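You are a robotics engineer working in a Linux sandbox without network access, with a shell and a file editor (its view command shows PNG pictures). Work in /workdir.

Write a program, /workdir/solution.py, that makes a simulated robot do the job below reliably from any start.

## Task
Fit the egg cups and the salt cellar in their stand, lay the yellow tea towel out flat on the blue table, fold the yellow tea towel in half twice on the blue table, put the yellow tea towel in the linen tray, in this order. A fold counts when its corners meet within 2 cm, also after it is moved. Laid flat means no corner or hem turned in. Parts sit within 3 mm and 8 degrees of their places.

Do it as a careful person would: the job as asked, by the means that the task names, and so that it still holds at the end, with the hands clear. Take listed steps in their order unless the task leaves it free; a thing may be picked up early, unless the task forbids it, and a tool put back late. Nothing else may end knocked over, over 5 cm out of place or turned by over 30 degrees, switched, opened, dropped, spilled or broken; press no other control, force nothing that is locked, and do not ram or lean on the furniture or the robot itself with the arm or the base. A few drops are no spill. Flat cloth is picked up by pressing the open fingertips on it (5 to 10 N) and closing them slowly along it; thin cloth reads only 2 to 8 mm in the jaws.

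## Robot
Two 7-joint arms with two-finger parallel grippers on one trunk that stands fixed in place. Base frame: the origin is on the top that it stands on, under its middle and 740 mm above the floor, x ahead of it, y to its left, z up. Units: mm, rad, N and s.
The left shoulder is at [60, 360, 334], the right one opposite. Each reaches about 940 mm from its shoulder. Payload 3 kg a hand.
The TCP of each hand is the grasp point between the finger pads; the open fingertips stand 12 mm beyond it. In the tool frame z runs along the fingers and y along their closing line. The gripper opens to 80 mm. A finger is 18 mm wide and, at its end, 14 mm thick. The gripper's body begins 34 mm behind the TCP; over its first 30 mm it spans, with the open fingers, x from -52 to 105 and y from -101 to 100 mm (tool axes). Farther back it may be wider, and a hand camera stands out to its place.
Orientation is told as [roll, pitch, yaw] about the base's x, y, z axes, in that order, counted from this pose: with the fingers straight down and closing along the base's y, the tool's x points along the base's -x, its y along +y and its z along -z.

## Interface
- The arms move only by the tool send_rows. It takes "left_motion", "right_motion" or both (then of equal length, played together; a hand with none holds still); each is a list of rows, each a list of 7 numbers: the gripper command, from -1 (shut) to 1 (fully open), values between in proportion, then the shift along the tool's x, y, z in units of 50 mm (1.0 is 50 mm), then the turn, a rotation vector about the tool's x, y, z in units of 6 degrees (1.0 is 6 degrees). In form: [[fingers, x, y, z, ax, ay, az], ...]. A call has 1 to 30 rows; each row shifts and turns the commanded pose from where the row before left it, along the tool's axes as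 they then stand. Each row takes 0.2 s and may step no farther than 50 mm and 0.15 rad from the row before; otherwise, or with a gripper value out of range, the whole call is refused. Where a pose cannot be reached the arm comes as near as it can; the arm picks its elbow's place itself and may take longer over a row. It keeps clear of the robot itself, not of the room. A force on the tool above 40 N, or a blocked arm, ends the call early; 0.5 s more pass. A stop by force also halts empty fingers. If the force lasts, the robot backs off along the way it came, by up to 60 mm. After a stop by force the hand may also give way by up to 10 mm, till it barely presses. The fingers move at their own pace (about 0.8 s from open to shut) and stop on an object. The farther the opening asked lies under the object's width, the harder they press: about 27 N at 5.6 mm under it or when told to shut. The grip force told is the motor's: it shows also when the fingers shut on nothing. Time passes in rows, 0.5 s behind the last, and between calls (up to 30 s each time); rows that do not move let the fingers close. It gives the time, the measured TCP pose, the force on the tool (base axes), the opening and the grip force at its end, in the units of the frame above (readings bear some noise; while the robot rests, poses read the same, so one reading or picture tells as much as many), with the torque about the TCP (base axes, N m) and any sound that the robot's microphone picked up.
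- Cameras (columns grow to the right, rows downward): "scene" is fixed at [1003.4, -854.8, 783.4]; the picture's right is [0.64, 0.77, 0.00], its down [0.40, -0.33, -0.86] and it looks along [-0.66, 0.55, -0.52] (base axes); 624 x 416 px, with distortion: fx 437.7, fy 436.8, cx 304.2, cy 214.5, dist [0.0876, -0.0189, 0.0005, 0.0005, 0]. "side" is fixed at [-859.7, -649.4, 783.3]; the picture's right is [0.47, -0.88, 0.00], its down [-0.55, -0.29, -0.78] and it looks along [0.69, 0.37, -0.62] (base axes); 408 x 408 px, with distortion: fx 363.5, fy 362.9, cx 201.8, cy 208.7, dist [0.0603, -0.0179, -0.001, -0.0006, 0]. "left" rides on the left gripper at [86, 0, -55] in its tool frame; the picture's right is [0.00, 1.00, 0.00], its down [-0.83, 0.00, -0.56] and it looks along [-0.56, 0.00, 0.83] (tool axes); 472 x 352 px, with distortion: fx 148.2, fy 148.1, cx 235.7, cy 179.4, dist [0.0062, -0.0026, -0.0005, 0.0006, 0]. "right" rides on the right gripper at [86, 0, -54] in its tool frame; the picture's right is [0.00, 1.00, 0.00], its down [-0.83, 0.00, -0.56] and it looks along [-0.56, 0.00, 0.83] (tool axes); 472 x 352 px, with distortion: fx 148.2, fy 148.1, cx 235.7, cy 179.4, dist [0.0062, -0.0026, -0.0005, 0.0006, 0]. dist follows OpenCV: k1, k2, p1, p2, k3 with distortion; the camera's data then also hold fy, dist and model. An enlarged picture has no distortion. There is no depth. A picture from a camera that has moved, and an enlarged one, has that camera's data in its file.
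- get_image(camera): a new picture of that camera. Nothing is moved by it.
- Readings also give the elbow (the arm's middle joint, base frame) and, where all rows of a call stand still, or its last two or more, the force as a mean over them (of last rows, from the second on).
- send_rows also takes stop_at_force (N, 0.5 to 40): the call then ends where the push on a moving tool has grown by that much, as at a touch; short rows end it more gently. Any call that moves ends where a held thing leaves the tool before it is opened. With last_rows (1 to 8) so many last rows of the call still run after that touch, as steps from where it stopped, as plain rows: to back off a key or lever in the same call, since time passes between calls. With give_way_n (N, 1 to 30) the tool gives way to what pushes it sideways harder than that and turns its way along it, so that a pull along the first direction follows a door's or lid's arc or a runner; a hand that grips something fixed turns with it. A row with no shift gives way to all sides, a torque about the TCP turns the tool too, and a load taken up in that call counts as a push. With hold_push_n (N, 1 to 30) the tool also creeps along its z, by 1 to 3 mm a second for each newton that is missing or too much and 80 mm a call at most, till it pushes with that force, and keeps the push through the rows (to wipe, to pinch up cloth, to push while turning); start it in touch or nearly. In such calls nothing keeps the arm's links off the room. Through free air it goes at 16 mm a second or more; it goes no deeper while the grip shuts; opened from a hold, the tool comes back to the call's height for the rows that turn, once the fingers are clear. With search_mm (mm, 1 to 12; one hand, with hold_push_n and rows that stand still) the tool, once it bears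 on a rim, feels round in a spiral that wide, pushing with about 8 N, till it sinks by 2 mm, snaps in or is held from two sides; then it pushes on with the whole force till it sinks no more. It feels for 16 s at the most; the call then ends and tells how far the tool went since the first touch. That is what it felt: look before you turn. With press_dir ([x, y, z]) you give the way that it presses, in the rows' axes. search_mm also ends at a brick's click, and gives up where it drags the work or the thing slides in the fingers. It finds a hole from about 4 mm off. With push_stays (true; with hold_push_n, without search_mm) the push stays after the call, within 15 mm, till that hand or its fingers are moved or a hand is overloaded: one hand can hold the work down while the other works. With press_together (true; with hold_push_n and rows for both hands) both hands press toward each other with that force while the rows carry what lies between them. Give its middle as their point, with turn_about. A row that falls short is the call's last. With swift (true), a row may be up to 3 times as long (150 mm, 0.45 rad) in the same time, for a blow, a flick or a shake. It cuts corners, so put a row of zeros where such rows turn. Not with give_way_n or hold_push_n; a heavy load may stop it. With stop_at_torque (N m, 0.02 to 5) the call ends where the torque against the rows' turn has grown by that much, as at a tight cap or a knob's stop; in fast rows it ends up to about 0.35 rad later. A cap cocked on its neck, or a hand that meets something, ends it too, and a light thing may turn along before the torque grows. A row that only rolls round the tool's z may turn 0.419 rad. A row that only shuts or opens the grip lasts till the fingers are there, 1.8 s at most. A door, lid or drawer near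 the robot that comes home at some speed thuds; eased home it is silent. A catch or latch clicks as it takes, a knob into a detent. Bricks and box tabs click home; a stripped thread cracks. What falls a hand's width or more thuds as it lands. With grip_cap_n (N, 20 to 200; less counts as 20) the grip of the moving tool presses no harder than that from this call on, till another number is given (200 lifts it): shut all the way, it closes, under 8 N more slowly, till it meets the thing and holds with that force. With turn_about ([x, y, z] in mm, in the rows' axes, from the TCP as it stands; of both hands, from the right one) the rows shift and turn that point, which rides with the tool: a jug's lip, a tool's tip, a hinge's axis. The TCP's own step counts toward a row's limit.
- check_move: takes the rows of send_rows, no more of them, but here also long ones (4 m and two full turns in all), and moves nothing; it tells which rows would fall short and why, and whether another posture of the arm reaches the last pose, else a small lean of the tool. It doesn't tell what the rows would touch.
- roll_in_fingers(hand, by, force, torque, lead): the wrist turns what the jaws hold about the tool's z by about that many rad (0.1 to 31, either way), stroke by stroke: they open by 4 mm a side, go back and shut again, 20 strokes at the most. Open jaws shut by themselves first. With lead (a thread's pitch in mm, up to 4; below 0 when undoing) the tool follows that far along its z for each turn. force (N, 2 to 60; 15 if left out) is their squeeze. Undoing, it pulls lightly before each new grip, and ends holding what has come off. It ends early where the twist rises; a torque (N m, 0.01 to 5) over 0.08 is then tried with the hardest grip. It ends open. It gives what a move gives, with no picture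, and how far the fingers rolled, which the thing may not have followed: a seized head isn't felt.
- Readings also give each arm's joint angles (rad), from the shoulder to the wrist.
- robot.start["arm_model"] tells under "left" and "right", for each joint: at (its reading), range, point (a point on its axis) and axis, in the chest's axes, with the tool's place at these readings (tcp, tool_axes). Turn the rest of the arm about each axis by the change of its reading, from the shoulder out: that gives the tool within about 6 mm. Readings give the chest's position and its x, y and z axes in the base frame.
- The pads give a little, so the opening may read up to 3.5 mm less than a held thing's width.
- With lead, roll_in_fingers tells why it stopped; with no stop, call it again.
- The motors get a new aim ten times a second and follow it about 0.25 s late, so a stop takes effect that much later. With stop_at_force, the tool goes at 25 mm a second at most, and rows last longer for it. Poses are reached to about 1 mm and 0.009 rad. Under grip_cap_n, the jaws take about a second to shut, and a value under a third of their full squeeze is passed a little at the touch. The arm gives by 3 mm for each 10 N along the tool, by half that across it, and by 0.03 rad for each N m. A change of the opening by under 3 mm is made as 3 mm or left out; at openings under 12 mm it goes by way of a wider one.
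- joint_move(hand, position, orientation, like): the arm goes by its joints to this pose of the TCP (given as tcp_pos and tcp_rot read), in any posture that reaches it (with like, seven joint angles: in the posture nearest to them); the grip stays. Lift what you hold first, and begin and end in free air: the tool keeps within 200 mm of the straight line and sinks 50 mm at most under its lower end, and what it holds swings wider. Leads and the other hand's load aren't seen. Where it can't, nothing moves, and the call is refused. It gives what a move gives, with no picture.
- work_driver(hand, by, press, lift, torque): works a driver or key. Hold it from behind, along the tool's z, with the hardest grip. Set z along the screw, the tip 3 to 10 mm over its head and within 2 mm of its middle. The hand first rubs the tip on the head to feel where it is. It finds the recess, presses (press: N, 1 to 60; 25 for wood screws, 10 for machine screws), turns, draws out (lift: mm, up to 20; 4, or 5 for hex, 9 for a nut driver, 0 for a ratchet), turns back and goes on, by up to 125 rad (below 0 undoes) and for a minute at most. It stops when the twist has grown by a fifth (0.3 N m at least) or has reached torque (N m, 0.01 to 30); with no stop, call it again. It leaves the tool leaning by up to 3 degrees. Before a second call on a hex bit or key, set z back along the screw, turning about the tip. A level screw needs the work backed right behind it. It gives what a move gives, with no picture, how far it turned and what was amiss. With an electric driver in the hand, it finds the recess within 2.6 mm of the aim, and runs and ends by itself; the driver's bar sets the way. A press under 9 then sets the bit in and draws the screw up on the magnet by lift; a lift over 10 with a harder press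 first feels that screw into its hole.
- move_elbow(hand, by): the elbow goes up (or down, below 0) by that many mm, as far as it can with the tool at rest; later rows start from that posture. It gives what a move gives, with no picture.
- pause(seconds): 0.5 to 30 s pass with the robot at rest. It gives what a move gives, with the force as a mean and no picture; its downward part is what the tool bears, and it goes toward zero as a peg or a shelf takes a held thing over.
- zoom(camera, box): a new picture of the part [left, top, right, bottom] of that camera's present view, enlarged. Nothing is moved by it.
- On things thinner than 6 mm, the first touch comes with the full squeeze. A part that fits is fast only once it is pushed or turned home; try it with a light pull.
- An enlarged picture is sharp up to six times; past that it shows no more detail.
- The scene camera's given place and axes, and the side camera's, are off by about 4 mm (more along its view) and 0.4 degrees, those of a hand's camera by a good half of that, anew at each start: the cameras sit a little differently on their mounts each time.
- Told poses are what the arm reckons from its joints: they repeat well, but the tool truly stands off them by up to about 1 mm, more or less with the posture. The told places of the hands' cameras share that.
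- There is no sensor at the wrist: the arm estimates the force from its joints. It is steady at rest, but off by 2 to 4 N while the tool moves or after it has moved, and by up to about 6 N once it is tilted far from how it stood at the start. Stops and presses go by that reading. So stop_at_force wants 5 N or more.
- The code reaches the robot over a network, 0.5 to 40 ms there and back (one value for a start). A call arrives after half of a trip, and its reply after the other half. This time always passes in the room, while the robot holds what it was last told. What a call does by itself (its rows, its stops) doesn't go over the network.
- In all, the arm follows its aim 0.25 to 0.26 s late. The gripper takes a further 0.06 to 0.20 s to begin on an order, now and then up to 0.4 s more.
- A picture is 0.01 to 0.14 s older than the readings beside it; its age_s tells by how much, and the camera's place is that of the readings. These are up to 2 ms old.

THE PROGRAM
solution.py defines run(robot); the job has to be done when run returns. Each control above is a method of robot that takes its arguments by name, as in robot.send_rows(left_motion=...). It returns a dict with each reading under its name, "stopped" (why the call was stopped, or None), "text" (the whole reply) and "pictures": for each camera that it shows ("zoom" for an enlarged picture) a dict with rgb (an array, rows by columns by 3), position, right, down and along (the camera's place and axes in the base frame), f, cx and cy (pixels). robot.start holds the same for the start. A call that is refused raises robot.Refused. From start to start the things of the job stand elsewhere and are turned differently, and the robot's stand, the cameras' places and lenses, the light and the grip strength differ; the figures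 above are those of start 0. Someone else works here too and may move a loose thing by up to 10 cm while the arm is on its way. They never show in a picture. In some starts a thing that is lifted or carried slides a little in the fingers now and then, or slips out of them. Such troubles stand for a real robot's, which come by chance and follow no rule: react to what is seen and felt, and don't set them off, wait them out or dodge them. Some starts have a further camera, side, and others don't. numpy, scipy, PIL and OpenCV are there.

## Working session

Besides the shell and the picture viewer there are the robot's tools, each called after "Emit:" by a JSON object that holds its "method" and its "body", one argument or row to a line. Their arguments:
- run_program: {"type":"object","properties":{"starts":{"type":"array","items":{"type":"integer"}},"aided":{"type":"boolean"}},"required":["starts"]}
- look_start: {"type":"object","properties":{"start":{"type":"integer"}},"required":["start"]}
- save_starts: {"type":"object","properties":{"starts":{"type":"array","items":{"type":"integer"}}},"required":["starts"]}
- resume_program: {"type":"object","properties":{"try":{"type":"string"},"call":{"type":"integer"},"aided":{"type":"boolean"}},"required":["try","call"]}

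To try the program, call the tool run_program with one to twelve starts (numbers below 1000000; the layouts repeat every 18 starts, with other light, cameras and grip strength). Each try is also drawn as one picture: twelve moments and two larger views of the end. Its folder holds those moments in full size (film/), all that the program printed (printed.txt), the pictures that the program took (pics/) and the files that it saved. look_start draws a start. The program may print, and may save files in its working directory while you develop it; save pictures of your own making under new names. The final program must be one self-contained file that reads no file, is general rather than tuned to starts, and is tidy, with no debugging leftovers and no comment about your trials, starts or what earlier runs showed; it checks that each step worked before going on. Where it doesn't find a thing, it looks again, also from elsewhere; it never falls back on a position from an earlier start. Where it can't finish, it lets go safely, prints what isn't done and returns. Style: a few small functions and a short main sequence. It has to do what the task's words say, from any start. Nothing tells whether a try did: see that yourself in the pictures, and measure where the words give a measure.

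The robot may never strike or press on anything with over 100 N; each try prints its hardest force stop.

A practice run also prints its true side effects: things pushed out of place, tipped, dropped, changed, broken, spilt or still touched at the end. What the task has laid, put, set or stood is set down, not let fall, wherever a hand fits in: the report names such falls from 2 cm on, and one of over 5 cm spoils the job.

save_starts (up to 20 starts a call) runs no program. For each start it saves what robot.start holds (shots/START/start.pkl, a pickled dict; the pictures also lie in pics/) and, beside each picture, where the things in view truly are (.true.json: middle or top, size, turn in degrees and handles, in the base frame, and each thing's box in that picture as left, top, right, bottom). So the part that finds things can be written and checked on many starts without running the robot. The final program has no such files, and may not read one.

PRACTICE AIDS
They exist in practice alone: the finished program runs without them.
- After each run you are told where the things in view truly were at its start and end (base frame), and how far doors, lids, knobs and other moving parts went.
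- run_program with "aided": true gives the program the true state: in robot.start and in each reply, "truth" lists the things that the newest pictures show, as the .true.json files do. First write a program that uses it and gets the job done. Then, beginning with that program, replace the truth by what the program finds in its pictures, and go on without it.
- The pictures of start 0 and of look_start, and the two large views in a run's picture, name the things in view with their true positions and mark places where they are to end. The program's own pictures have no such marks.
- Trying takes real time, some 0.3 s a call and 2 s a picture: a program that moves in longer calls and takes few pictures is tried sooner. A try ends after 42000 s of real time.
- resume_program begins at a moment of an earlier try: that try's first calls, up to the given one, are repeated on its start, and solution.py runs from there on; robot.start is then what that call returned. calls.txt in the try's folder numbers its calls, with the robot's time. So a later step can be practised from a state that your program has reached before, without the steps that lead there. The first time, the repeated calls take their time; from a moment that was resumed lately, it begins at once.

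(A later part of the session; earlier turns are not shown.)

```bash
cd /workdir/dev; wc -l parts/*; cat parts/c_vision.py parts/d_table.py
```

```text
  207 parts/a_motion.py
   99 parts/b_arm.py
  130 parts/c_vision.py
  124 parts/d_table.py
  134 parts/e1_reach.py
  131 parts/e2_parts.py
  219 parts/e3_fit.py
   66 parts/f1_tray.py
  510 parts/f2_towel.py
   67 parts/g_main.py
 1687 total


# ---------------------------------------------------------------- pictures

CAMERA_PLACE = np.array([86.0, 0.0, -55.0])
CAMERA_AXES = np.array([[0.0, 1.0, 0.0], [-0.83, 0.0, -0.56], [-0.56, 0.0, 0.83]])


class View:
    """A picture, as brightness, warmth (red over blue) and yellowness (green over the two), all logarithmic."""

    def __init__(self, picture, state, hand=None):
        self.position = np.array(picture["position"], float)
        self.axes = np.array([picture[key] for key in ("right", "down", "along")], float)
        self.matrix = np.array([picture["f"], picture.get("fy", picture["f"]), picture["cx"], picture["cy"]])
        self.dist = np.array(picture.get("dist", np.zeros(5)), float)
        red, green, blue = np.moveaxis(np.log(picture["rgb"] + np.float32(6)), -1, 0)
        self.colour = np.dstack([(red + green + blue) / 3, red - blue, 2 * green - red - blue]).astype(np.float32)
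        self.size = np.array(red.shape[::-1])
        self.nearness = self.hiding(state, hand)

    def pixels(self, points):
        local = (np.asarray(points, float) - self.position) @ self.axes.T
        flat = local[..., :2] / np.maximum(local[..., 2:], 1e-3)
        r2 = np.minimum(dot(flat, flat), 6.0)
        return flat * (1 + self.dist[0] * r2 + self.dist[1] * r2 ** 2) * self.matrix[:2] + self.matrix[2:]

    def hiding(self, state, hand):
        """For each pixel, one over the distance of the arm or the mast that it shows."""
        balls = [arm_balls(h, state[h + "_joint angles"])[:-len(HAND_BALLS) - 2 if h == hand else None] for h in HANDS]
        balls = np.vstack(balls + [MAST_BALLS] + [foot_balls(h) for h in HANDS])
        grid = np.dstack(np.meshgrid(*[np.arange(0, n, 4.0) + 1.5 for n in self.size]))
        rays = unit(lifted((grid - self.matrix[2:]) / self.matrix[:2], 1.0) @ self.axes)
        way = balls[:, :3] - self.position
        hits = rays @ way.T > np.sqrt(np.maximum(length(way) ** 2 - balls[:, 3] ** 2, 1.0))
        nearness = (hits / np.maximum(length(way) - balls[:, 3] / 2, 1.0)).max(-1)
        if hand:
            x, y, z = np.moveaxis(rays @ Rotation.from_euler("xyz", state[hand + "_tcp_rot"]).as_matrix() @ DOWN, -1, 0)
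            nearness[(-x > 1.05 * z) & (abs(y) < -0.8 * x) | (-x > 2.0 * z)] = 1.0
        return cv2.resize(nearness.astype(np.float32), tuple(self.size), interpolation=cv2.INTER_LINEAR)

    def sample(self, points):
        """The colours at a grid of points, and which of them can be seen."""
        at = np.clip(self.pixels(points), -9, 9999).astype(np.float32).reshape(len(points), -1, 2)
        colour = cv2.remap(self.colour, at, None, cv2.INTER_LINEAR, borderMode=cv2.BORDER_REPLICATE)
        nearness = cv2.remap(self.nearness, at, None, cv2.INTER_LINEAR, borderValue=1.0).reshape(points.shape[:-1])
        return colour.reshape(points.shape), nearness * length(points - self.position) < 1


def zoomed(rig, camera, pixels, size):
    """A picture that is enlarged to those pixels of a camera's view."""
    pixels = np.clip(pixels, 0, size)
    half = np.clip(size * max(np.ptp(pixels, axis=0) / size) / 2 + size / 100, size / 12, size / 2)
    middle = np.clip((pixels.min(0) + pixels.max(0)) / 2, half, size - half)
    picture = rig.call("zoom", camera=camera, box=np.r_[middle - half, middle + half].round().tolist())["pictures"]["zoom"]
    return View(picture, rig.state, camera if camera in HANDS else None)


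def look(rig, hand, points=None):
    """A picture by a hand's camera: whole, or enlarged to the given points."""
    if points is None:
        return View(rig.call("get_image", camera=hand)["pictures"][hand], rig.state, hand)
    lens, tool = rig.robot.start["pictures"][hand], rig.measured(hand)
    local = ((points - tool[:3]) @ axes_of(tool) - CAMERA_PLACE) @ CAMERA_AXES.T
    pixels = local[:, :2] / np.maximum(local[:, 2:], 1.0) * lens["f"] + [lens["cx"], lens["cy"]]
    return zoomed(rig, hand, pixels, np.array(lens["rgb"].shape[1::-1]))


def fixed_views(rig, points):
    """Pictures by the cameras that are fixed in the room, enlarged to the given points."""
    views = []
    for camera in set(rig.robot.start["pictures"]) - set(HANDS):
        lens = View(rig.robot.start["pictures"][camera], rig.state)
        views.append(zoomed(rig, camera, lens.pixels(points), lens.size))
    return views


def inside(points, centre, angle, half):
    """How far points lie inside a rectangle."""
    return (half - abs(turned(points - centre, -angle))).min(-1)


class Box:
    """A rectangular thing: its half sides, the heights of its rim, and whether it is warmer than what is round it."""

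    def __init__(self, half, heights, warm):
        self.half, self.heights, self.sign = np.array(half), heights, 1.0 if warm else -1.0
        self.step = self.half.min() / 16
        self.normals = np.repeat([(1.0, 0.0), (0.0, 1.0), (-1.0, 0.0), (0.0, -1.0)], 30, axis=0)
        self.outline = (self.normals + across(self.normals) * np.tile(np.linspace(-0.85, 0.85, 30), 4)[:, None]) * self.half

    def edges(self, views, centre, angle, width):
        """How plainly its edges show at that place, and what share of them is in view."""
        points, normals = centre + turned(self.outline, angle), turned(self.normals, angle)
        probes = points[:, None] + normals[:, None] * width * np.array([-1.5, -1, -0.5, 0.5, 1, 1.5])[:, None]
        total, counts = 0.0, 0
        for view in views:
            facing = dot(view.position[:2] - points, normals) > 0
            colour, seen = view.sample(lifted(probes, np.where(facing, *self.heights)))
            total += (seen.all(1) * np.tanh(self.sign * (colour[:, :3, 1] - colour[:, 3:, 1]).mean(1) / 0.6)).sum()
            counts += seen.all(1)
        return total / max(counts.sum(), 40), (counts > 0).mean()

    def fit(self, views, centre, angle):
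        """Its middle and its turn, from a near guess, and how plainly it shows there."""
        size = self.half.mean()
        place = np.r_[centre, angle * size]
        for width in self.step * np.array([1.2, 0.35]):
            place = optimize.minimize(
                lambda v: -self.edges(views, v[:2], v[2] / size, width)[0], place, method="Nelder-Mead",
                options={"initial_simplex": place + np.eye(4, 3) * width, "xatol": width / 20, "fatol": 1e-3}).x
        plain, share = self.edges(views, place[:2], place[2] / size, self.step)
        return place[:2], place[2] / size, plain * min(1.0, share / 0.5)

    def find(self, views, allowed):
        """Like fit, without a guess. allowed tells at which points, and with which turn, its middle may be."""
        grid = lattice((-800, -1100), (1300, 1100), self.step)
        samples = [view.sample(lifted(grid, self.heights[1])) for view in views]
        warmth = sum(seen * np.clip((colour[..., 1] - 0.15) / 0.2, -1, 1) for colour, seen in samples)
        warmth = (self.sign * warmth / np.sqrt(np.maximum(sum(seen for _, seen in samples), 1))).astype(np.float32)
        reach = (int(length(self.half) / self.step) + 5) * self.step
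        patch = lattice((-reach, -reach), (reach + 1, reach + 1), self.step)
        found = []
        for angle in np.radians(np.arange(-90, 90 if np.ptp(self.half) else 0, 4.0)):
            depth = inside(patch, 0.0, angle, self.half) / self.step
            kernel = np.select([depth > 3, depth > -3], [0.25, np.clip(2 * depth, -1, 1)]).astype(np.float32)
            score = np.where(allowed(grid, angle), cv2.filter2D(warmth, -1, kernel, borderType=cv2.BORDER_CONSTANT), -np.inf)
            found.append((score.max(), *grid.reshape(-1, 2)[score.argmax()], angle))
        _, x, y, angle = max(found)
        return self.fit(views, (x, y), angle)


# ---------------------------------------------------------------- the table

TABLE_HALF = np.array([375.0, 625.0])
TRAY_HALF = np.array([162.5, 117.5])
TABLE = Box(TABLE_HALF, (-25.0, 0.0), False)
TRAY = Box(TRAY_HALF, (12.0, 30.0), True)
STAND = Box((66.0, 66.0), (0.0, 16.0), True)


def tip_drop(p):
    """How far the fingertips stand under the TCP."""
    return 12 * np.cos(length(p[..., 4:])) + 9 * np.sin(abs(dot(p[..., 4:], heading(p[..., 3]))[..., 0]))


def strain(hand, poses):
    """By how much poses leave the arm too folded, too stretched, or with its elbow far behind the shoulder."""
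    along = axes_of(poses)[..., 2]
    flange = poses[..., :3] - HAND * along - SHOULDER[hand]
    wrist = flange - WRIST * unit(flange - dot(flange, along) * along)
    span = length(wrist)
    bend = np.arccos(np.clip((span ** 2 + 327 ** 2 - 393 ** 2) / (654 * span), -1, 1))
    elbow = 327 * np.cos(np.arctan2(wrist[..., 2], length(wrist[..., :2])) + bend)
    return np.maximum(0, np.maximum(236 - span, span - 675)) + np.maximum(0, -110 - elbow)


class Table:
    """The blue table, with a frame of its own: x toward its front edge, y along it to the left."""

    def __init__(self, centre, angle):
        self.centre, self.angle = np.asarray(centre, float), angle
        self.axes = np.array([heading(angle), across(heading(angle))])
        self.obstacles = MAST_BALLS
        self.tray = self.stand = None
        self.eased = 0.0

    def at(self, xy):
        return self.centre + np.asarray(xy, float) @ self.axes

    def of(self, point):
        return (np.asarray(point, float)[..., :2] - self.centre) @ self.axes.T

    def pose(self, hand, xy, z, yaw, free=False):
        """A pose that leans no more than the arm needs: along its heading or, if free, along the arm."""
        xy = self.at(xy)
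        yaw = wrist_yaw(hand, xy, yaw + self.angle)
        leans = np.arange(-0.62 - min(z, 200) / 500, 0.36 + min(z, 400) / 450, 0.02).round(2)
        leans = np.r_[0.0, leans]
        poses = np.tile(pose(xy, z, yaw), (len(leans), 1))
        poses[:, 4:] = leans[:, None] * heading(bearing(hand, xy) if free else yaw)
        crowding = np.maximum(0, 8 - gap(hand_balls(poses[:, :3], axes_of(poses)), self.obstacles))
        return poses[np.argmin(strain(hand, poses) + 3 * crowding + 10 * abs(leans))]

    def facing(self, hand, xy, yaw):
        """Of the two headings along a line, the one that suits the arm and turns the hand toward the other."""
        def cost(y):
            return strain(hand, self.pose(hand, xy, 15, y)) + abs(wrap(y + SIDE[hand] * np.pi / 2))
        return min((yaw, yaw + np.pi), key=cost)

    def pair(self, centre, span, z, turn=0.0):
        """Poses of the hands face to face: side by side, or after a quarter turn with the left one nearer."""
        way = heading(np.pi / 2 + turn) * span / 2
        poses = {h: self.pose(h, centre + SIDE[h] * way, z, turn - SIDE[h] * np.pi / 2, z > 100) for h in HANDS}
        return {h: p if span > 260 or p[4:].any() else np.r_[p[:4], 0.08 * heading(p[3])] for h, p in poses.items()}


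def find_table(rig):
    """The table, on which both arms stand, and the tray on it."""
    views = [View(picture, rig.state, name if name in HANDS else None) for name, picture in rig.robot.start["pictures"].items()]
    centre, angle, _ = TABLE.find(views, lambda grid, angle: np.minimum(
        *[inside(SHOULDER[h][:2], grid, angle, TABLE_HALF) for h in HANDS]) > 20)
    table = Table(centre, angle)
    centre, angle, _ = TRAY.find(views, lambda grid, _: inside(table.of(grid), 0, 0, TABLE_HALF) > 100)
    table.tray = table.of(centre), wrap(angle - table.angle, 0, np.pi)
    return table


def follow(rig, pairs, step=48.0):
    rig.go({h: [pair[h] for pair in pairs] for h in pairs[0]}, step)


def lift(rig, table, hands, z, step=48.0):
    """Takes hands straight up, if they are lower than that."""
    low = [h for h in hands if rig.aim[h][2] < z - 1]
    poses = {h: table.pose(h, table.of(rig.aim[h]), z, rig.aim[h][3] - table.angle) for h in low}
    if low:
        rig.go({h: [np.r_[p[:3], rig.aim[h][3], p[4:]]] for h, p in poses.items()}, step)


def swing(rig, hand, goal, radius, z):
    """Takes a hand to a pose on an arc round its own foot."""
    start = rig.aim[hand]
    first, last = bearing(hand, start), bearing(hand, goal)
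    shares = np.linspace(0, 1, int(abs(last - first) / 0.45) + 2)[1:-1]
    lean = np.clip((z - 450) / 550, 0, 0.55)
    arc = [pose(SHOULDER[hand][:2] + heading(b) * radius, z, start[3] + (goal[3] - start[3]) * k, heading(b) * lean)
           for k, b in zip(shares, first + (last - first) * shares)]
    rig.go({hand: arc + [goal]})
    rig.raise_elbows([hand])


def top_view(views, points):
    """The colours at a grid of points, each from the views that look down on it most steeply, less the table's."""
    total, weights = 0.0, 1e-12
    for view in views:
        colour, seen = view.sample(points)
        if seen.sum() > 50:
            bare = seen & (colour[..., 1] < np.percentile(colour[seen, 1], 15) + 0.1)
            weight = seen * unit(view.position - points)[..., 2] ** 12
            total, weights = total + weight[..., None] * (colour - np.median(colour[bare], axis=0)), weights + weight
    return (total / np.atleast_3d(weights) + np.zeros(points.shape)).astype(np.float32), weights > 1e-9


def disc(radius):
    return cv2.getStructuringElement(cv2.MORPH_ELLIPSE, (2 * radius + 1, 2 * radius + 1))


def main_part(mask, weights):
    """The connected part of a mask that has the most weight, with its holes filled."""
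    labels, count = ndimage.label(mask)
    if not count:
        return mask > 0
    return ndimage.binary_fill_holes(labels == 1 + np.argmax(ndimage.sum(weights, labels, range(1, count + 1))))
```

```bash
cd /workdir/dev; cat parts/e1_reach.py parts/e2_parts.py
```

```text
# ---------------------------------------------------------------- finding ways for an arm

YAWS = np.radians(np.arange(0, 360, 15.0))
RESTS = {"left": ((130.0, 380.0), 400.0, -np.pi / 2), "right": ((-30.0, -850.0), 460.0, -2.0)}


def joints_of(rig, hand):
    return np.array(rig.state[hand + "_joint angles"])


def awkwardness(joints):
    """A cost for postures that are twisted or near the ends of the joints' ranges."""
    room = np.minimum(joints - JOINT_LOW, JOINT_HIGH - joints)
    return 4 * abs(joints[..., 2]) + 2 * abs(joints[..., 4]) + 300 * (np.maximum(0, 0.3 - room) ** 2).sum(-1)


class Space:
    """The room that one arm has, with the other one in a given posture and with things on the table."""

    def __init__(self, table, hand, other_joints, things=()):
        self.table, self.hand = table, hand
        self.feet = np.vstack([foot_balls(h) for h in HANDS] + [(*SHOULDER[h][:2], 60.0, 98.0) for h in HANDS])
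        other = arm_balls(OTHER[hand], other_joints) + [0, 0, 0, 26]
        self.fixed = np.vstack([table.obstacles, other, *things])

    def clearance(self, joints, floor=0.0):
        """How near the arm comes, in these postures, to anything; the walls behind the table included."""
        balls = arm_balls(self.hand, joints)
        walls = ((TABLE_HALF + [110, 45] - self.table.of(balls) * [-1, 1]).min(-1) - balls[..., 3]).min(-1)
        top = (balls[..., :-4, 2] - balls[..., :-4, 3]).min(-1) - floor
        return np.min([gap(balls[..., 2:, :], self.fixed), gap(balls[..., 9:, :], self.feet), walls, top,
                       gap(balls[..., 11:, :], balls[..., :4, :])], axis=0)

    def best_postures(self, ways):
        """For each list of poses: the best posture for the first, from which the others can follow, and its cost."""
        last_joint = np.linspace(JOINT_LOW[6] + 0.1, JOINT_HIGH[6] - 0.1, max(56, 1500 // len(ways)))
        joints = postures(self.hand, ways, last_joint).swapaxes(1, 2)
        able = ((joints > JOINT_LOW + 0.05) & (joints < JOINT_HIGH - 0.05)).all((2, 3)) & (abs(joints[..., 2]) < 1.2).all(2)
        costs = np.full(able.shape, np.inf)
        crowding = np.maximum(0, 24 - self.clearance(joints[able])) ** 2 / 10
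        costs[able] = (awkwardness(joints[able]) + crowding).max(-1)
        return joints[np.arange(len(ways)), costs.argmin(-1), 0], costs.min(-1)

    def over(self, xy, z, yaw):
        """A posture with the hand pointing down over a point of the table's frame, and its cost."""
        joints, costs = self.best_postures(np.array([[pose(self.table.at(xy), z, y)] for y in YAWS]))
        best = np.argmin(costs + 8 * abs(wrap(YAWS - yaw - self.table.angle)))
        return joints[best], costs[best]

    def way(self, start, goal, attempt=0):
        """Postures that lead from one to another with the hand high, pointing down and clear of everything; or None."""
        ends = np.array([start, goal])
        places, rooms = links(self.hand, ends)[0], self.clearance(ends, 45.0)

        def free(first, second, count=14):
            joints = np.linspace(first, second, count)
            tcp, axes, _ = links(self.hand, joints)
            wanted = np.minimum(22, (rooms - 4 + length(tcp[..., None, :] - places) / 8).min(-1))
            high = tcp[..., 2] > np.minimum(155, (places[:, 2] - 6 + length(tcp[..., None, :] - places) / 12).min(-1))
            return ((self.clearance(joints, 45.0) > wanted) & (axes[..., 2, 2] < -0.55) & high).all(0)

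        if not attempt and free(start, goal, 30):
            return [goal]
        random = np.random.default_rng(attempt)
        for spread in (0.4, 0.7, 1.0):
            vias = start + (goal - start) * random.uniform(-0.1, 1.1, (1200, 1))
            vias += random.normal(size=vias.shape) * [1, 1, 0.7, 1, 0.7, 1, 1] * random.uniform(0.2, 1, (1200, 1)) * spread
            vias = np.clip(vias, JOINT_LOW + 0.1, JOINT_HIGH - 0.1)
            vias = vias[free(vias, vias, 1)][:250]
            pairs = itertools.product(vias[free(start, vias)][:60], vias[free(vias, goal)][:60])
            for first, second in sorted(pairs, key=lambda w: length(np.diff([start, *w, goal], axis=0)).sum())[:300]:
                if free(first, second, 20) and free(start, first, 30) and free(second, goal, 30):
                    return [first, second, goal][int(np.array_equal(first, second)):]
        return None


def present_space(rig, table, hand):
    return Space(table, hand, joints_of(rig, OTHER[hand]))


def step_to(rig, hand, joints, splits=2):
    """Takes an arm to a posture by its joints, in several legs if need be. Tells whether it got there."""
    tcp, axes, _ = links(hand, joints)
    angles = Rotation.from_matrix(axes @ DOWN).as_euler("xyz")
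    try:
        reply = rig.call("joint_move", hand=hand, position=tcp.tolist(), orientation=angles.tolist(), like=joints.tolist())
    except Trouble:
        halfway = (joints_of(rig, hand) + joints) / 2
        return splits > 0 and step_to(rig, hand, halfway, splits - 1) and step_to(rig, hand, joints, splits - 1)
    rig.aim[hand] = rig.measured(hand, bearing(hand, tcp) - 0.785 * SIDE[hand])
    return length(rig.aim[hand][:3] - tcp) < 10


def travel(rig, table, hand, goal):
    """Takes an arm to a posture. Tells whether there was a way."""
    for attempt in range(3):
        way = present_space(rig, table, hand).way(joints_of(rig, hand), goal, attempt)
        if way is None or all(step_to(rig, hand, joints) for joints in way):
            return way is not None
    return False


def hover(rig, table, hand, xy, z, yaw):
    """Takes a hand, pointing down, over a point of the table's frame. Tells whether there was room for it."""
    joints, cost = present_space(rig, table, hand).over(xy, z, yaw)
    return cost < 20 and travel(rig, table, hand, joints)


def straighten(rig, table, hand):
    """Brings an arm whose elbow has wandered back into its best posture."""
    if abs(joints_of(rig, hand)[2]) > 0.3:
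        joints, costs = present_space(rig, table, hand).best_postures(rig.aim[hand][None, None])
        if costs[0] < 60:
            travel(rig, table, hand, joints[0])


def rest_posture(table, hand):
    return Space(table, hand, np.zeros(7)).over(*RESTS[hand])[0]


def rest(rig, table, hand):
    """Takes an arm out of the other's way."""
    goal = rest_posture(table, hand)
    for _ in range(3):
        if length(joints_of(rig, hand) - goal) < 0.2 or travel(rig, table, hand, goal):
            return
        rig.move({hand: [shifted(rig.aim[hand], *(-40 * axes_of(rig.aim[hand])[:, 2]))]})
    raise Trouble(f"the {hand} arm finds no way to its rest")


def pitched(xy, z, yaw, pitch):
    return pose(xy, z, yaw, pitch * heading(yaw))


# ---------------------------------------------------------------- seeing the cups and the salt cellar

def probe(view, grid, floor, offsets):
    """The colours at points set off from a grid: away from the camera, to its left and up. Also, where all are seen."""
    away = unit(grid - view.position[:2])[..., None, :]
    offsets = np.asarray(offsets, float)
    points = grid[..., None, :] + away * offsets[:, :1] + across(away) * offsets[:, 1:2]
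    colour, seen = view.sample(lifted(points, floor + offsets[:, 2]))
    return colour, seen.all(-1)


def rings(radii, z, angles):
    return np.vstack([lifted(radius * heading(angles), z) for radius in radii])


def cup_score(view, grid, floor):
    """How much each point looks like the place of an egg cup: a white rim that is darker within."""
    colour, seen = probe(view, grid, floor, rings((17.5, 21.5, 26), 52, np.arange(12) * np.pi / 6))
    inner, rim, outer = np.split(colour, 3, axis=-2)
    paler = np.tanh(np.minimum(rim[..., 0] - inner[..., 0], length((rim - outer)[..., :2])) / 0.2)
    return (paler.mean(-1) - paler.std(-1) / 2) * seen * (abs(rim[..., 1:].mean(-2)).max(-1) < 0.4)


def salt_score(view, grid, floor):
    """How much each point looks like the place of the salt cellar: a barrel, bluer than the table, under a metal cap."""
    barrel = [(-14, 0, 33), (-13, 0, 43), (-12, 0, 51), (-10, 7, 48), (-10, -7, 48), (-11, 8, 38), (-11, -8, 38)]
    beside = [(0, v, z) for v in (-19, 19) for z in (22, 32, 42)]
    foot_and_cap = [(-19, 0, 0), (-16, 9, 0), (-16, -9, 0), (-11, 0, 62), (-9, 6, 61), (-9, -6, 61)]
    colour, seen = probe(view, grid, floor, barrel + beside + foot_and_cap)
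    around = colour[..., 7:, 1].reshape(*seen.shape, 4, 3).mean(-1).min(-1, keepdims=True)
    around = np.minimum(around, np.percentile(view.colour[..., 1], 20) + 0.1 + 0.3 * (floor > 0))
    return np.tanh((around - colour[..., :7, 1]).mean(-1) / 0.3) * seen


class Kind:
    """A kind of part: how it is told and how surely, where it is gripped, and the radii of its foot and its hole."""

    def __init__(self, name, score, doubt, height, grip, opening, foot, hole):
        self.name, self.score, self.doubt, self.height, self.grip = name, score, doubt, height, grip
        self.opening, self.foot, self.hole = opening, foot, hole

    def find(self, view, grid, floor):
        """The points of a grid where such a part stands, each with its score; the plainest first."""
        scores = self.score(view, grid, floor)
        found = []
        while scores.max() > 0.45:
            near = length(grid - grid.reshape(-1, 2)[scores.argmax()])
            weights = np.maximum(0, scores - 0.85 * scores.max()) * (near < 15)
            found.append((scores.max(), (grid * weights[..., None]).sum((0, 1)) / weights.sum()))
            scores[near < 46] = 0
        return found

    def balls(self, xy, floor):
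        radius = 24.0 if self is CUP else 16.0
        return np.array([(*xy, floor + z, radius) for z in (radius, self.height + 3 - radius)])


CUP = Kind("an egg cup", cup_score, doubt=4.5, height=52.0, grip=45.0, opening=66.0, foot=16.0, hole=17.5)
SALT = Kind("the salt cellar", salt_score, doubt=7.0, height=70.0, grip=62.0, opening=52.0, foot=12.5, hole=14.0)
STAND_TOP, HOLE_FLOOR = 16.0, 8.0


def round_edge(view, guess, reach, z, radius, spread, weights=None):
    """The middle of a round edge, told from its side toward the camera: by any change, or by these weights of colour."""
    grid = lattice(guess - reach, guess + reach, reach / 24)
    colour, _ = probe(view, grid, z, rings((radius - 0.5, radius + 0.5), 0, np.pi + np.linspace(-spread, spread, 25)))
    change = np.subtract(*np.split(colour, 2, axis=-2))
    scores = np.tanh((length(change[..., :2]) if weights is None else change @ weights) / 0.15).mean(-1)
    return grid.reshape(-1, 2)[ndimage.gaussian_filter(scores, 1).argmax()]


def square(xy, reach, z):
    return lifted(xy + QUARTERS * reach, z)


def holes_of(stand, kind):
    centre, angle = stand
    return centre + turned(QUARTERS * 40 if kind is CUP else np.zeros((1, 2)), angle)


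class Part:
    def __init__(self, kind, xy, floor=0.0):
        self.kind, self.xy, self.floor = kind, xy, floor


class Setting:
    """The stand, the parts that sit in it and those that do not, as far as the views show them."""

    def __init__(self, table, views, salt_seated):
        grid = table.at(lattice((-260, -615), (370, 200), 2.0))
        off_tray = lambda points: inside(table.of(points), *table.tray, TRAY_HALF) < -20
        *self.stand, plain = STAND.find(views, lambda g, _: (inside(table.of(g), 0, 0, TABLE_HALF) > 40) & off_tray(g))
        floor = np.where(inside(grid, *self.stand, STAND.half) > 0, HOLE_FLOOR, 0.0)[..., None]
        parts = [Part(SALT, self.stand[0], HOLE_FLOOR)] if salt_seated else []
        for kind, count in ((CUP, 4), (SALT, 1 - salt_seated)):
            count += len(parts)
            sightings = [(score - length(xy - view.position[:2]) / 3000, xy)
                         for view in views for score, xy in kind.find(view, grid, floor)]
            for _, xy in sorted(sightings, key=lambda sighting: -sighting[0]):
                if len(parts) < count and off_tray(xy) and all(length(xy - p.xy) > 35 for p in parts):
                    seated = length(holes_of(self.stand, kind) - xy).min() < kind.doubt + 4
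                    parts.append(Part(kind, xy, HOLE_FLOOR if seated else STAND_TOP * (inside(xy, *self.stand, STAND.half) > 0)))
        self.seated = [p for p in parts if p.floor == HOLE_FLOOR]
        self.loose = [p for p in parts if p.floor != HOLE_FLOOR]
        self.whole = plain > 0.3 and len(parts) == 5

    def things(self, but=None):
        return [p.kind.balls(p.xy, p.floor) for p in self.loose + self.seated if p is not but]

    def free_holes(self, kind):
        return [hole for hole in holes_of(self.stand, kind) if all(length(hole - p.xy) > 25 for p in self.seated)]


def survey_parts(rig, table, first, salt_seated=False):
    """Looks at the parts from more and more sides, till all are found. Only a close look tells if the salt sits well."""
    rest(rig, table, "left")
    foot = table.of(SHOULDER["right"])
    way = angle_of(np.array([100.0, -200.0]) - foot)
    field = lifted(table.at([(x, y) for x in (-150, 380) for y in (-600, 0)]))
    views = []
    for turn in np.roll((0.0, -0.9, 1.2, 0.5, -0.45), first):
        if hover(rig, table, "right", foot + 310 * heading(way + turn), 380, way + turn + np.pi):
            views.append(look(rig, "right", field))
            setting = Setting(table, views, salt_seated)
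            if setting.whole:
                return setting
    if not views:
        raise Trouble("the right arm cannot get over the parts")
    return Setting(table, views + fixed_views(rig, field), salt_seated)
```

```bash
cd /workdir/dev; cat parts/e3_fit.py parts/f1_tray.py parts/g_main.py
```

```text
# ---------------------------------------------------------------- fitting the parts in their stand

PITCHES = np.array([0.0, 0.2, -0.2, 0.4, -0.4, 0.6, -0.6, 0.8, -0.8, -1.0])
FITTING_PITCHES = 4
NEAREST_HOLE = 160.0


class Reach:
    """A way for a hand to come down on a point: its pose there, its posture above, and what that costs."""

    def __init__(self, hand, low, joints, cost):
        self.hand, self.low, self.joints, self.cost = hand, low, joints, cost

    def approach(self, rig, table):
        rest(rig, table, OTHER[self.hand])
        if not travel(rig, table, self.hand, self.joints):
            return False
        self.low[3] = wrap(self.low[3], rig.aim[self.hand][3])
        return rig.can({self.hand: [self.low]})


def backed(low):
    """A pose above another, from which the fingers point at it."""
    return shifted(low, dz=80.0) - np.concatenate([85 * axes_of(low)[..., :2, 2], 0 * low[..., 2:]], -1)


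def reaches(rig, table, hand, xy, z, things, slant=False, pitches=PITCHES):
    """For each pitch of the hand, the best way to come down on a point: straight down or, slanting, along the fingers."""
    low = np.array([pitched(xy, z, yaw, pitch) for pitch in pitches for yaw in YAWS])
    ways = np.stack([backed(low), low] if slant else [shifted(low, dz=80.0), low, backed(low)], 1)
    joints, costs = Space(table, hand, rest_posture(table, OTHER[hand]), things).best_postures(ways)
    costs = costs + np.nan_to_num(abs(joints[:, 6] - joints_of(rig, hand)[6])) + 15 * np.repeat(abs(pitches), len(YAWS))
    best = costs.reshape(len(pitches), -1).argmin(1) + np.arange(len(pitches)) * len(YAWS)
    return [Reach(hand, low[k], joints[k], costs[k]) for k in best]


def free_spot(table, setting, part):
    """A bare place on the table that both hands reach with ease."""
    grid = lattice((100, -200), (320, 200), 10.0).reshape(-1, 2)
    others = [p.xy for p in setting.loose + setting.seated if p is not part] + [*holes_of(setting.stand, CUP)]
    room = np.minimum(length(grid[:, None] - table.of(others)).min(1), 30 - inside(grid, *table.tray, TRAY_HALF))
    return table.at(grid[np.argmin(length(grid - [200, -50]) + 5 * np.maximum(0, 130 - room))])


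def choose_reaches(rig, table, setting, part, hole):
    """Ways to take a part and bring it to a hole or, if that is too awkward, to a free spot. The best come first."""
    kind, things, spot = part.kind, setting.things(part), free_spot(table, setting, part)
    options = []
    for hand in HANDS:
        idle = 8 * (length(joints_of(rig, hand) - rest_posture(table, hand)) < 0.2)
        takes = reaches(rig, table, hand, part.xy, part.floor + kind.grip, things, slant=True)
        if hole is not None:
            puts = reaches(rig, table, hand, hole, HOLE_FLOOR + kind.grip, things, pitches=PITCHES[:FITTING_PITCHES])
            options += [(take.cost + put.cost + idle, take, put, True) for take, put in zip(takes, puts)]
        if length(spot - part.xy) > 40:
            puts = reaches(rig, table, hand, spot, kind.grip, things)
            options += [(take.cost + put.cost + idle + 40, take, put, False) for take, put in zip(takes, puts)]
    return [option[1:] for option in sorted(options, key=lambda option: option[0]) if option[0] < 160]


def look_closely(rig, hand, part, reach):
    """Where a part stands, if it is still within that reach of where it was seen."""
    view = look(rig, hand, square(part.xy, reach + 45, 30))
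    found = part.kind.find(view, lattice(part.xy - reach, part.xy + reach, 0.6), part.floor)
    if not found:
        raise Trouble(f"{part.kind.name} is no longer where it was")
    return found[0][1]


def take_part(rig, part, reach):
    hand, low, high = reach.hand, reach.low, rig.aim[reach.hand]
    low[:2] = part.xy = look_closely(rig, hand, part, 28.0)
    rig.opening[hand] = part.kind.opening
    rig.go({hand: [shifted(low, *(-45 * axes_of(low)[:, 2]))]}, step=16.0)
    if rig.move({hand: [low]}, stop_at_force=10.0):
        raise Trouble(f"the fingers met something on their way to {part.kind.name}")
    rig.grip([hand], 0.0)
    rig.go({hand: [shifted(low, dz=14), high]}, step=24.0)
    check_part(rig, hand)


def check_part(rig, hand):
    if rig.width(hand) < 15:
        raise Trouble("the part is not in the fingers")


def release_part(rig, hand, kind):
    """Opens the fingers and takes them up along their own line."""
    low = rig.aim[hand] = rig.measured(hand)
    rig.grip([hand], min(rig.width(hand) + 12, kind.opening))
    rig.go({hand: [shifted(low, dz=24), backed(low)]}, step=24.0)


def set_down(rig, hand, kind, low):
    """Lowers a part till it stands on whatever is under it."""
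    rig.move({hand: [shifted(low, dz=14)]}, step=24.0, stop_at_force=12.0)
    rig.move({hand: [shifted(low, dz=-1)]}, step=3.0, stop_at_force=6.0)
    release_part(rig, hand, kind)


def refit_stand(rig, hand, setting):
    view = look(rig, hand, square(setting.stand[0], 90, STAND_TOP))
    centre, angle, plain = STAND.fit([view], *setting.stand)
    if plain < 0.25 or length(centre - setting.stand[0]) > 18:
        raise Trouble("the stand is no longer where it was")
    setting.stand = centre, angle
    return view


def nearest(points, xy):
    return points[np.argmin(length(points - xy))]


def seat_part(rig, setting, kind, reach):
    """Brings the foot of the part over its hole, by seeing the two together, and lowers it in."""
    hand, low, hang = reach.hand, reach.low, kind.grip
    view = refit_stand(rig, hand, setting)
    hole = round_edge(view, nearest(holes_of(setting.stand, kind), low[:2]), 6.0, STAND_TOP, kind.hole, 2.2, [-1.0, 0.0, 0.0])
    tcp = rig.measured(hand)
    offset = round_edge(look(rig, hand, square(tcp[:2], 30, tcp[2] - hang)), tcp[:2], 8.0, tcp[2] - hang, kind.foot, 1.3) - tcp[:2]
    for attempt in range(4):
        rig.go({hand: [np.r_[hole - offset, STAND_TOP + hang + 10, low[3:]]]}, step=20.0)
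        check_part(rig, hand)
        hole = round_edge(look(rig, hand, square(hole, 30, STAND_TOP)), hole, 3.0, STAND_TOP, kind.hole, 1.2, [-1.0, 0.0, 0.0])
        aim = np.r_[hole - offset + 1.2 * (attempt > 0) * heading(low[3] + 2.1 * attempt), STAND_TOP + hang + 3, low[3:]]
        rig.go({hand: [aim]}, step=4.0)
        rig.aim[hand] = rig.measured(hand)
        rig.move({hand: [aim, shifted(aim, dz=HOLE_FLOOR - STAND_TOP - 3.5)]}, step=2.0, stop_at_force=6.0)
        if rig.measured(hand)[2] - hang < HOLE_FLOOR + 3:
            break
    release_part(rig, hand, kind)
    refit_stand(rig, hand, setting)
    part = Part(kind, nearest(holes_of(setting.stand, kind), hole), HOLE_FLOOR)
    seen = look_closely(rig, hand, part, 14.0)
    if length(seen - part.xy) < kind.doubt:
        setting.seated.append(part)
    else:
        setting.loose.insert(0, Part(kind, seen, STAND_TOP - 3))


def move_part(rig, table, setting, part, hole):
    """Takes a part to a hole or, with none or if it cannot go there directly, to a free spot."""
    for take, put, direct in choose_reaches(rig, table, setting, part, hole)[:8]:
        space = Space(table, take.hand, rest_posture(table, OTHER[take.hand]))
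        if space.way(take.joints, put.joints) and take.approach(rig, table):
            break
    else:
        raise Trouble(f"no arm can get at {part.kind.name}")
    hand, kind = take.hand, part.kind
    take_part(rig, part, take)
    try:
        if not put.approach(rig, table):
            raise Trouble(f"the arm cannot bring {kind.name} to its place")
        check_part(rig, hand)
        if direct:
            setting.loose.remove(part)
            return seat_part(rig, setting, kind, put)
    except Trouble:
        if rig.holds(hand) and take.approach(rig, table):
            set_down(rig, hand, kind, take.low)
        raise
    set_down(rig, hand, kind, put.low)
    part.xy, part.floor = put.low[:2], 0.0


def ease_stand(rig, table, setting):
    """Draws the stand a little away from an arm's foot, if its holes are too near that for any hand."""
    centre, angle = setting.stand
    foot = nearest(np.array([SHOULDER[h][:2] for h in HANDS]), centre)
    way = unit(centre - foot)
    shift = min(NEAREST_HOLE - length(holes_of(setting.stand, CUP) - foot).min(), 42 - table.eased)
    if shift < 8 or setting.seated:
        return
    for part in setting.loose:
        if inside(part.xy, centre + shift * way, angle, STAND.half) > -(35 if part.kind is CUP else 75):
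            move_part(rig, table, setting, part, None)
    point = centre + 42 * heading(wrap(angle, angle_of(way), np.pi / 2))
    options = [r for h in HANDS for r in reaches(rig, table, h, point, STAND_TOP + 13, setting.things(), pitches=PITCHES[:1])]
    reach = next((r for r in sorted(options, key=lambda r: r.cost) if r.cost < 160 and r.approach(rig, table)), None)
    if reach:
        hand = reach.hand
        refit_stand(rig, hand, setting)
        rig.opening[hand] = 0.0
        rig.go({hand: [shifted(reach.low, dz=3)]}, step=16.0)
        rig.move({hand: [shifted(reach.low, dz=-3)]}, step=1.0, stop_at_force=5.0)
        rig.move({hand: [rig.aim[hand]] * 3 + [shifted(rig.aim[hand], *(shift * way * k)) for k in np.linspace(0.1, 1, 10)]}, hold_push_n=7.0)
        drawn = (rig.measured(hand) - reach.low)[:2]
        rig.aim[hand] = rig.measured(hand)
        rig.grip([hand], 0.0)
        rig.shift([hand], dz=110, step=24.0)
        rig.grip([hand], CUP.opening)
        setting.stand, table.eased = (centre + drawn, angle), table.eased + length(drawn)
        refit_stand(rig, hand, setting)


def fill_stand(rig, table):
    """Fits all the parts, the cups first and beginning with the holes nearest to the right arm's foot."""
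    setting = survey_parts(rig, table, 0)
    for attempt in range(1, 8):
        try:
            ease_stand(rig, table, setting)
            for _ in range(10):
                if not setting.loose:
                    break
                part = min(setting.loose, key=lambda p: (-p.floor, p.kind is SALT, length(p.xy - setting.stand[0])))
                hole = nearest(np.array(setting.free_holes(part.kind)), part.xy if part.floor else SHOULDER["right"][:2])
                move_part(rig, table, setting, part, hole)
        except Trouble as trouble:
            print("Looking again, because", trouble)
            for hand in HANDS:
                if rig.aim[hand][2] < 120:
                    release_part(rig, hand, CUP)
        setting = survey_parts(rig, table, attempt // 2, any(p.kind is SALT for p in setting.seated))
        if len(setting.seated) == 5:
            table.stand, table.obstacles = setting.stand, np.vstack([table.obstacles, *setting.things()])
            return
    raise Trouble("not all the parts sit in their stand")


# ---------------------------------------------------------------- moving the tray

TRAY_ASIDE = np.array([180.0, 538.0, 0.0])
TRAY_FLOOR = 5.0


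def see_tray(rig, table):
    """Looks down on the tray, from further places if it is not where it was."""
    centre, angle = table.tray
    for spot in (centre, (150.0, 380.0), (150.0, 150.0)):
        if hover(rig, table, "left", np.maximum(spot, (120, 0)), 350, -np.pi / 2):
            view = look(rig, "left", square(table.at(spot), 260, 15))
            found = TRAY.fit([view], table.at(centre), angle + table.angle)
            if found[2] < 0.6:
                found = TRAY.find([view], lambda grid, _: length(table.of(grid) - centre) < 170)
            if found[2] > 0.4:
                table.tray = table.of(found[0]), wrap(found[1] - table.angle, angle, np.pi)
                return view
    raise Trouble("the tray is not to be seen")


def rim_poses(table, places):
    """The left hand's poses on the rim of a long side while the tray goes through places: x, y and turn."""
    options = []
    for turn, pitch, along in itertools.product((0.0, np.pi), (0.0, 0.15, -0.2, -0.4), (0.0, 40.0, 80.0)):
        points = table.at([place[:2] + turned((along, -113.0), place[2]) for place in places])
        yaws = places[:, 2] + table.angle + turn
        middles = bearing("left", points) - 0.785
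        yaws = yaws + 2 * np.pi * np.round((middles - yaws).mean() / (2 * np.pi))
        poses = np.array([pitched(point, 29.0, yaw, pitch) for point, yaw in zip(points, yaws)])
        crowding = 45 - gap(hand_balls(poses[:, :3], axes_of(poses)), np.vstack([MAST_BALLS, foot_balls("left")]))
        cost = strain("left", poses) + np.maximum(0, crowding) + 200 * np.maximum(0, abs(yaws - middles) - 2.4)
        options.append((cost.max() + 20 * abs(pitch) + along / 10, poses))
    return min(options, key=lambda option: option[0])[1]


def slide_tray(rig, table, *places):
    """Takes the tray by its rim and slides it through places, as often as it takes to get it to the last one."""
    hand = "left"
    rest(rig, table, "right")
    for _ in range(5):
        see_tray(rig, table)
        miss = np.r_[table.tray] - places[-1]
        if length(miss[:2]) < 9 and abs(miss[2]) < 0.06:
            return
        places = places if length(miss[:2]) > 60 else places[-1:]
        corners = np.array([np.r_[table.tray], *places])
        way = np.vstack([np.linspace(a, b, 4, endpoint=False) for a, b in zip(corners, corners[1:])] + [corners[-1]])
        poses = rim_poses(table, way)
        joints, costs = present_space(rig, table, hand).best_postures(shifted(poses[0], dz=100)[None, None])
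        if not np.isfinite(costs[0]) or not travel(rig, table, hand, joints[0]):
            break
        poses[:, 3] += wrap(poses[0, 3], rig.aim[hand][3]) - poses[0, 3]
        rig.opening[hand] = 32.0
        rig.go({hand: [shifted(poses[0], dz=23)]}, step=18.0)
        if not rig.move({hand: [poses[0]]}, stop_at_force=10.0):
            rig.grip([hand], 0.0)
            if rig.holds(hand):
                rig.move({hand: list(poses[1:])}, step=16.0)
                table.tray = (way[k := length(poses - rig.aim[hand]).argmin(), :2], way[k, 2])
            rig.aim[hand] = rig.measured(hand)
            rig.grip([hand], 20.0)
        rig.rise([hand], 130, step=26.0)
    raise Trouble("the tray cannot be brought to its place")


# ---------------------------------------------------------------- the job

ROUNDS = 8


def find_towel(rig, table, attempt):
    """The towel on the blue table, fetched there if need be, and the way in which to look for a corner of it."""
    try:
        patch = survey(rig, table)
        if patch.area > 12000:
            return patch, heading(2.4 * attempt - 1.6)
    except Trouble:
        pass
    rest(rig, table, "left")
    fetch_towel(rig, table)
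    return survey(rig, table), (1.0, 0.25)


def drop_towel(rig, table):
    """Puts down what the hands hold of the towel, well inside the table, and lifts them."""
    held = [h for h in HANDS if rig.holds(h)]
    inward = max([table.of(rig.aim[h])[0] - 170 for h in held], default=0.0)
    if inward > 0:
        places = {h: table.of(rig.aim[h]) for h in HANDS}
        rig.move({h: [table.pose(h, xy - [x, 0], max(rig.aim[h][2], 300), rig.aim[h][3] - table.angle, True)
                      for x in (0, inward)] for h, xy in places.items()})
    with contextlib.suppress(Trouble):
        let_go(rig, table)
    rig.grip(HANDS, 40.0)
    rig.move({h: [shifted(p, dz=max(0.0, 160 - p[2]))] for h, p in rig.aim.items()}, step=24.0)


def put_towel_away(rig, table):
    """Lays the towel out, folds it twice and puts it in the tray; if anything goes wrong, it begins again."""
    for attempt in range(ROUNDS):
        try:
            if attempt:
                empty_tray(rig, table)
            slide_tray(rig, table, TRAY_ASIDE)
            flatten(rig, table, *find_towel(rig, table, attempt))
            check_cameras(rig, table)
            patch = fold_once(rig, table, towel_on_table(rig, table))
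            load_tray(rig, table, fold_again(rig, table, patch))
            return check_tray(rig, table)
        except Trouble as trouble:
            print("Beginning again with the towel, because", trouble)
            drop_towel(rig, table)
    raise Trouble("the towel is not folded and in the tray")


def run(robot):
    rig = Rig(robot)
    table = find_table(rig)
    try:
        fill_stand(rig, table)
        see_tray(rig, table)
        home = np.r_[table.tray]
        try:
            put_towel_away(rig, table)
        finally:
            slide_tray(rig, table, (160.0, 280.0, home[2]), home)
        check_tray(rig, table)
    except Trouble as trouble:
        print("The job is not done:", trouble)
        drop_towel(rig, table)
```

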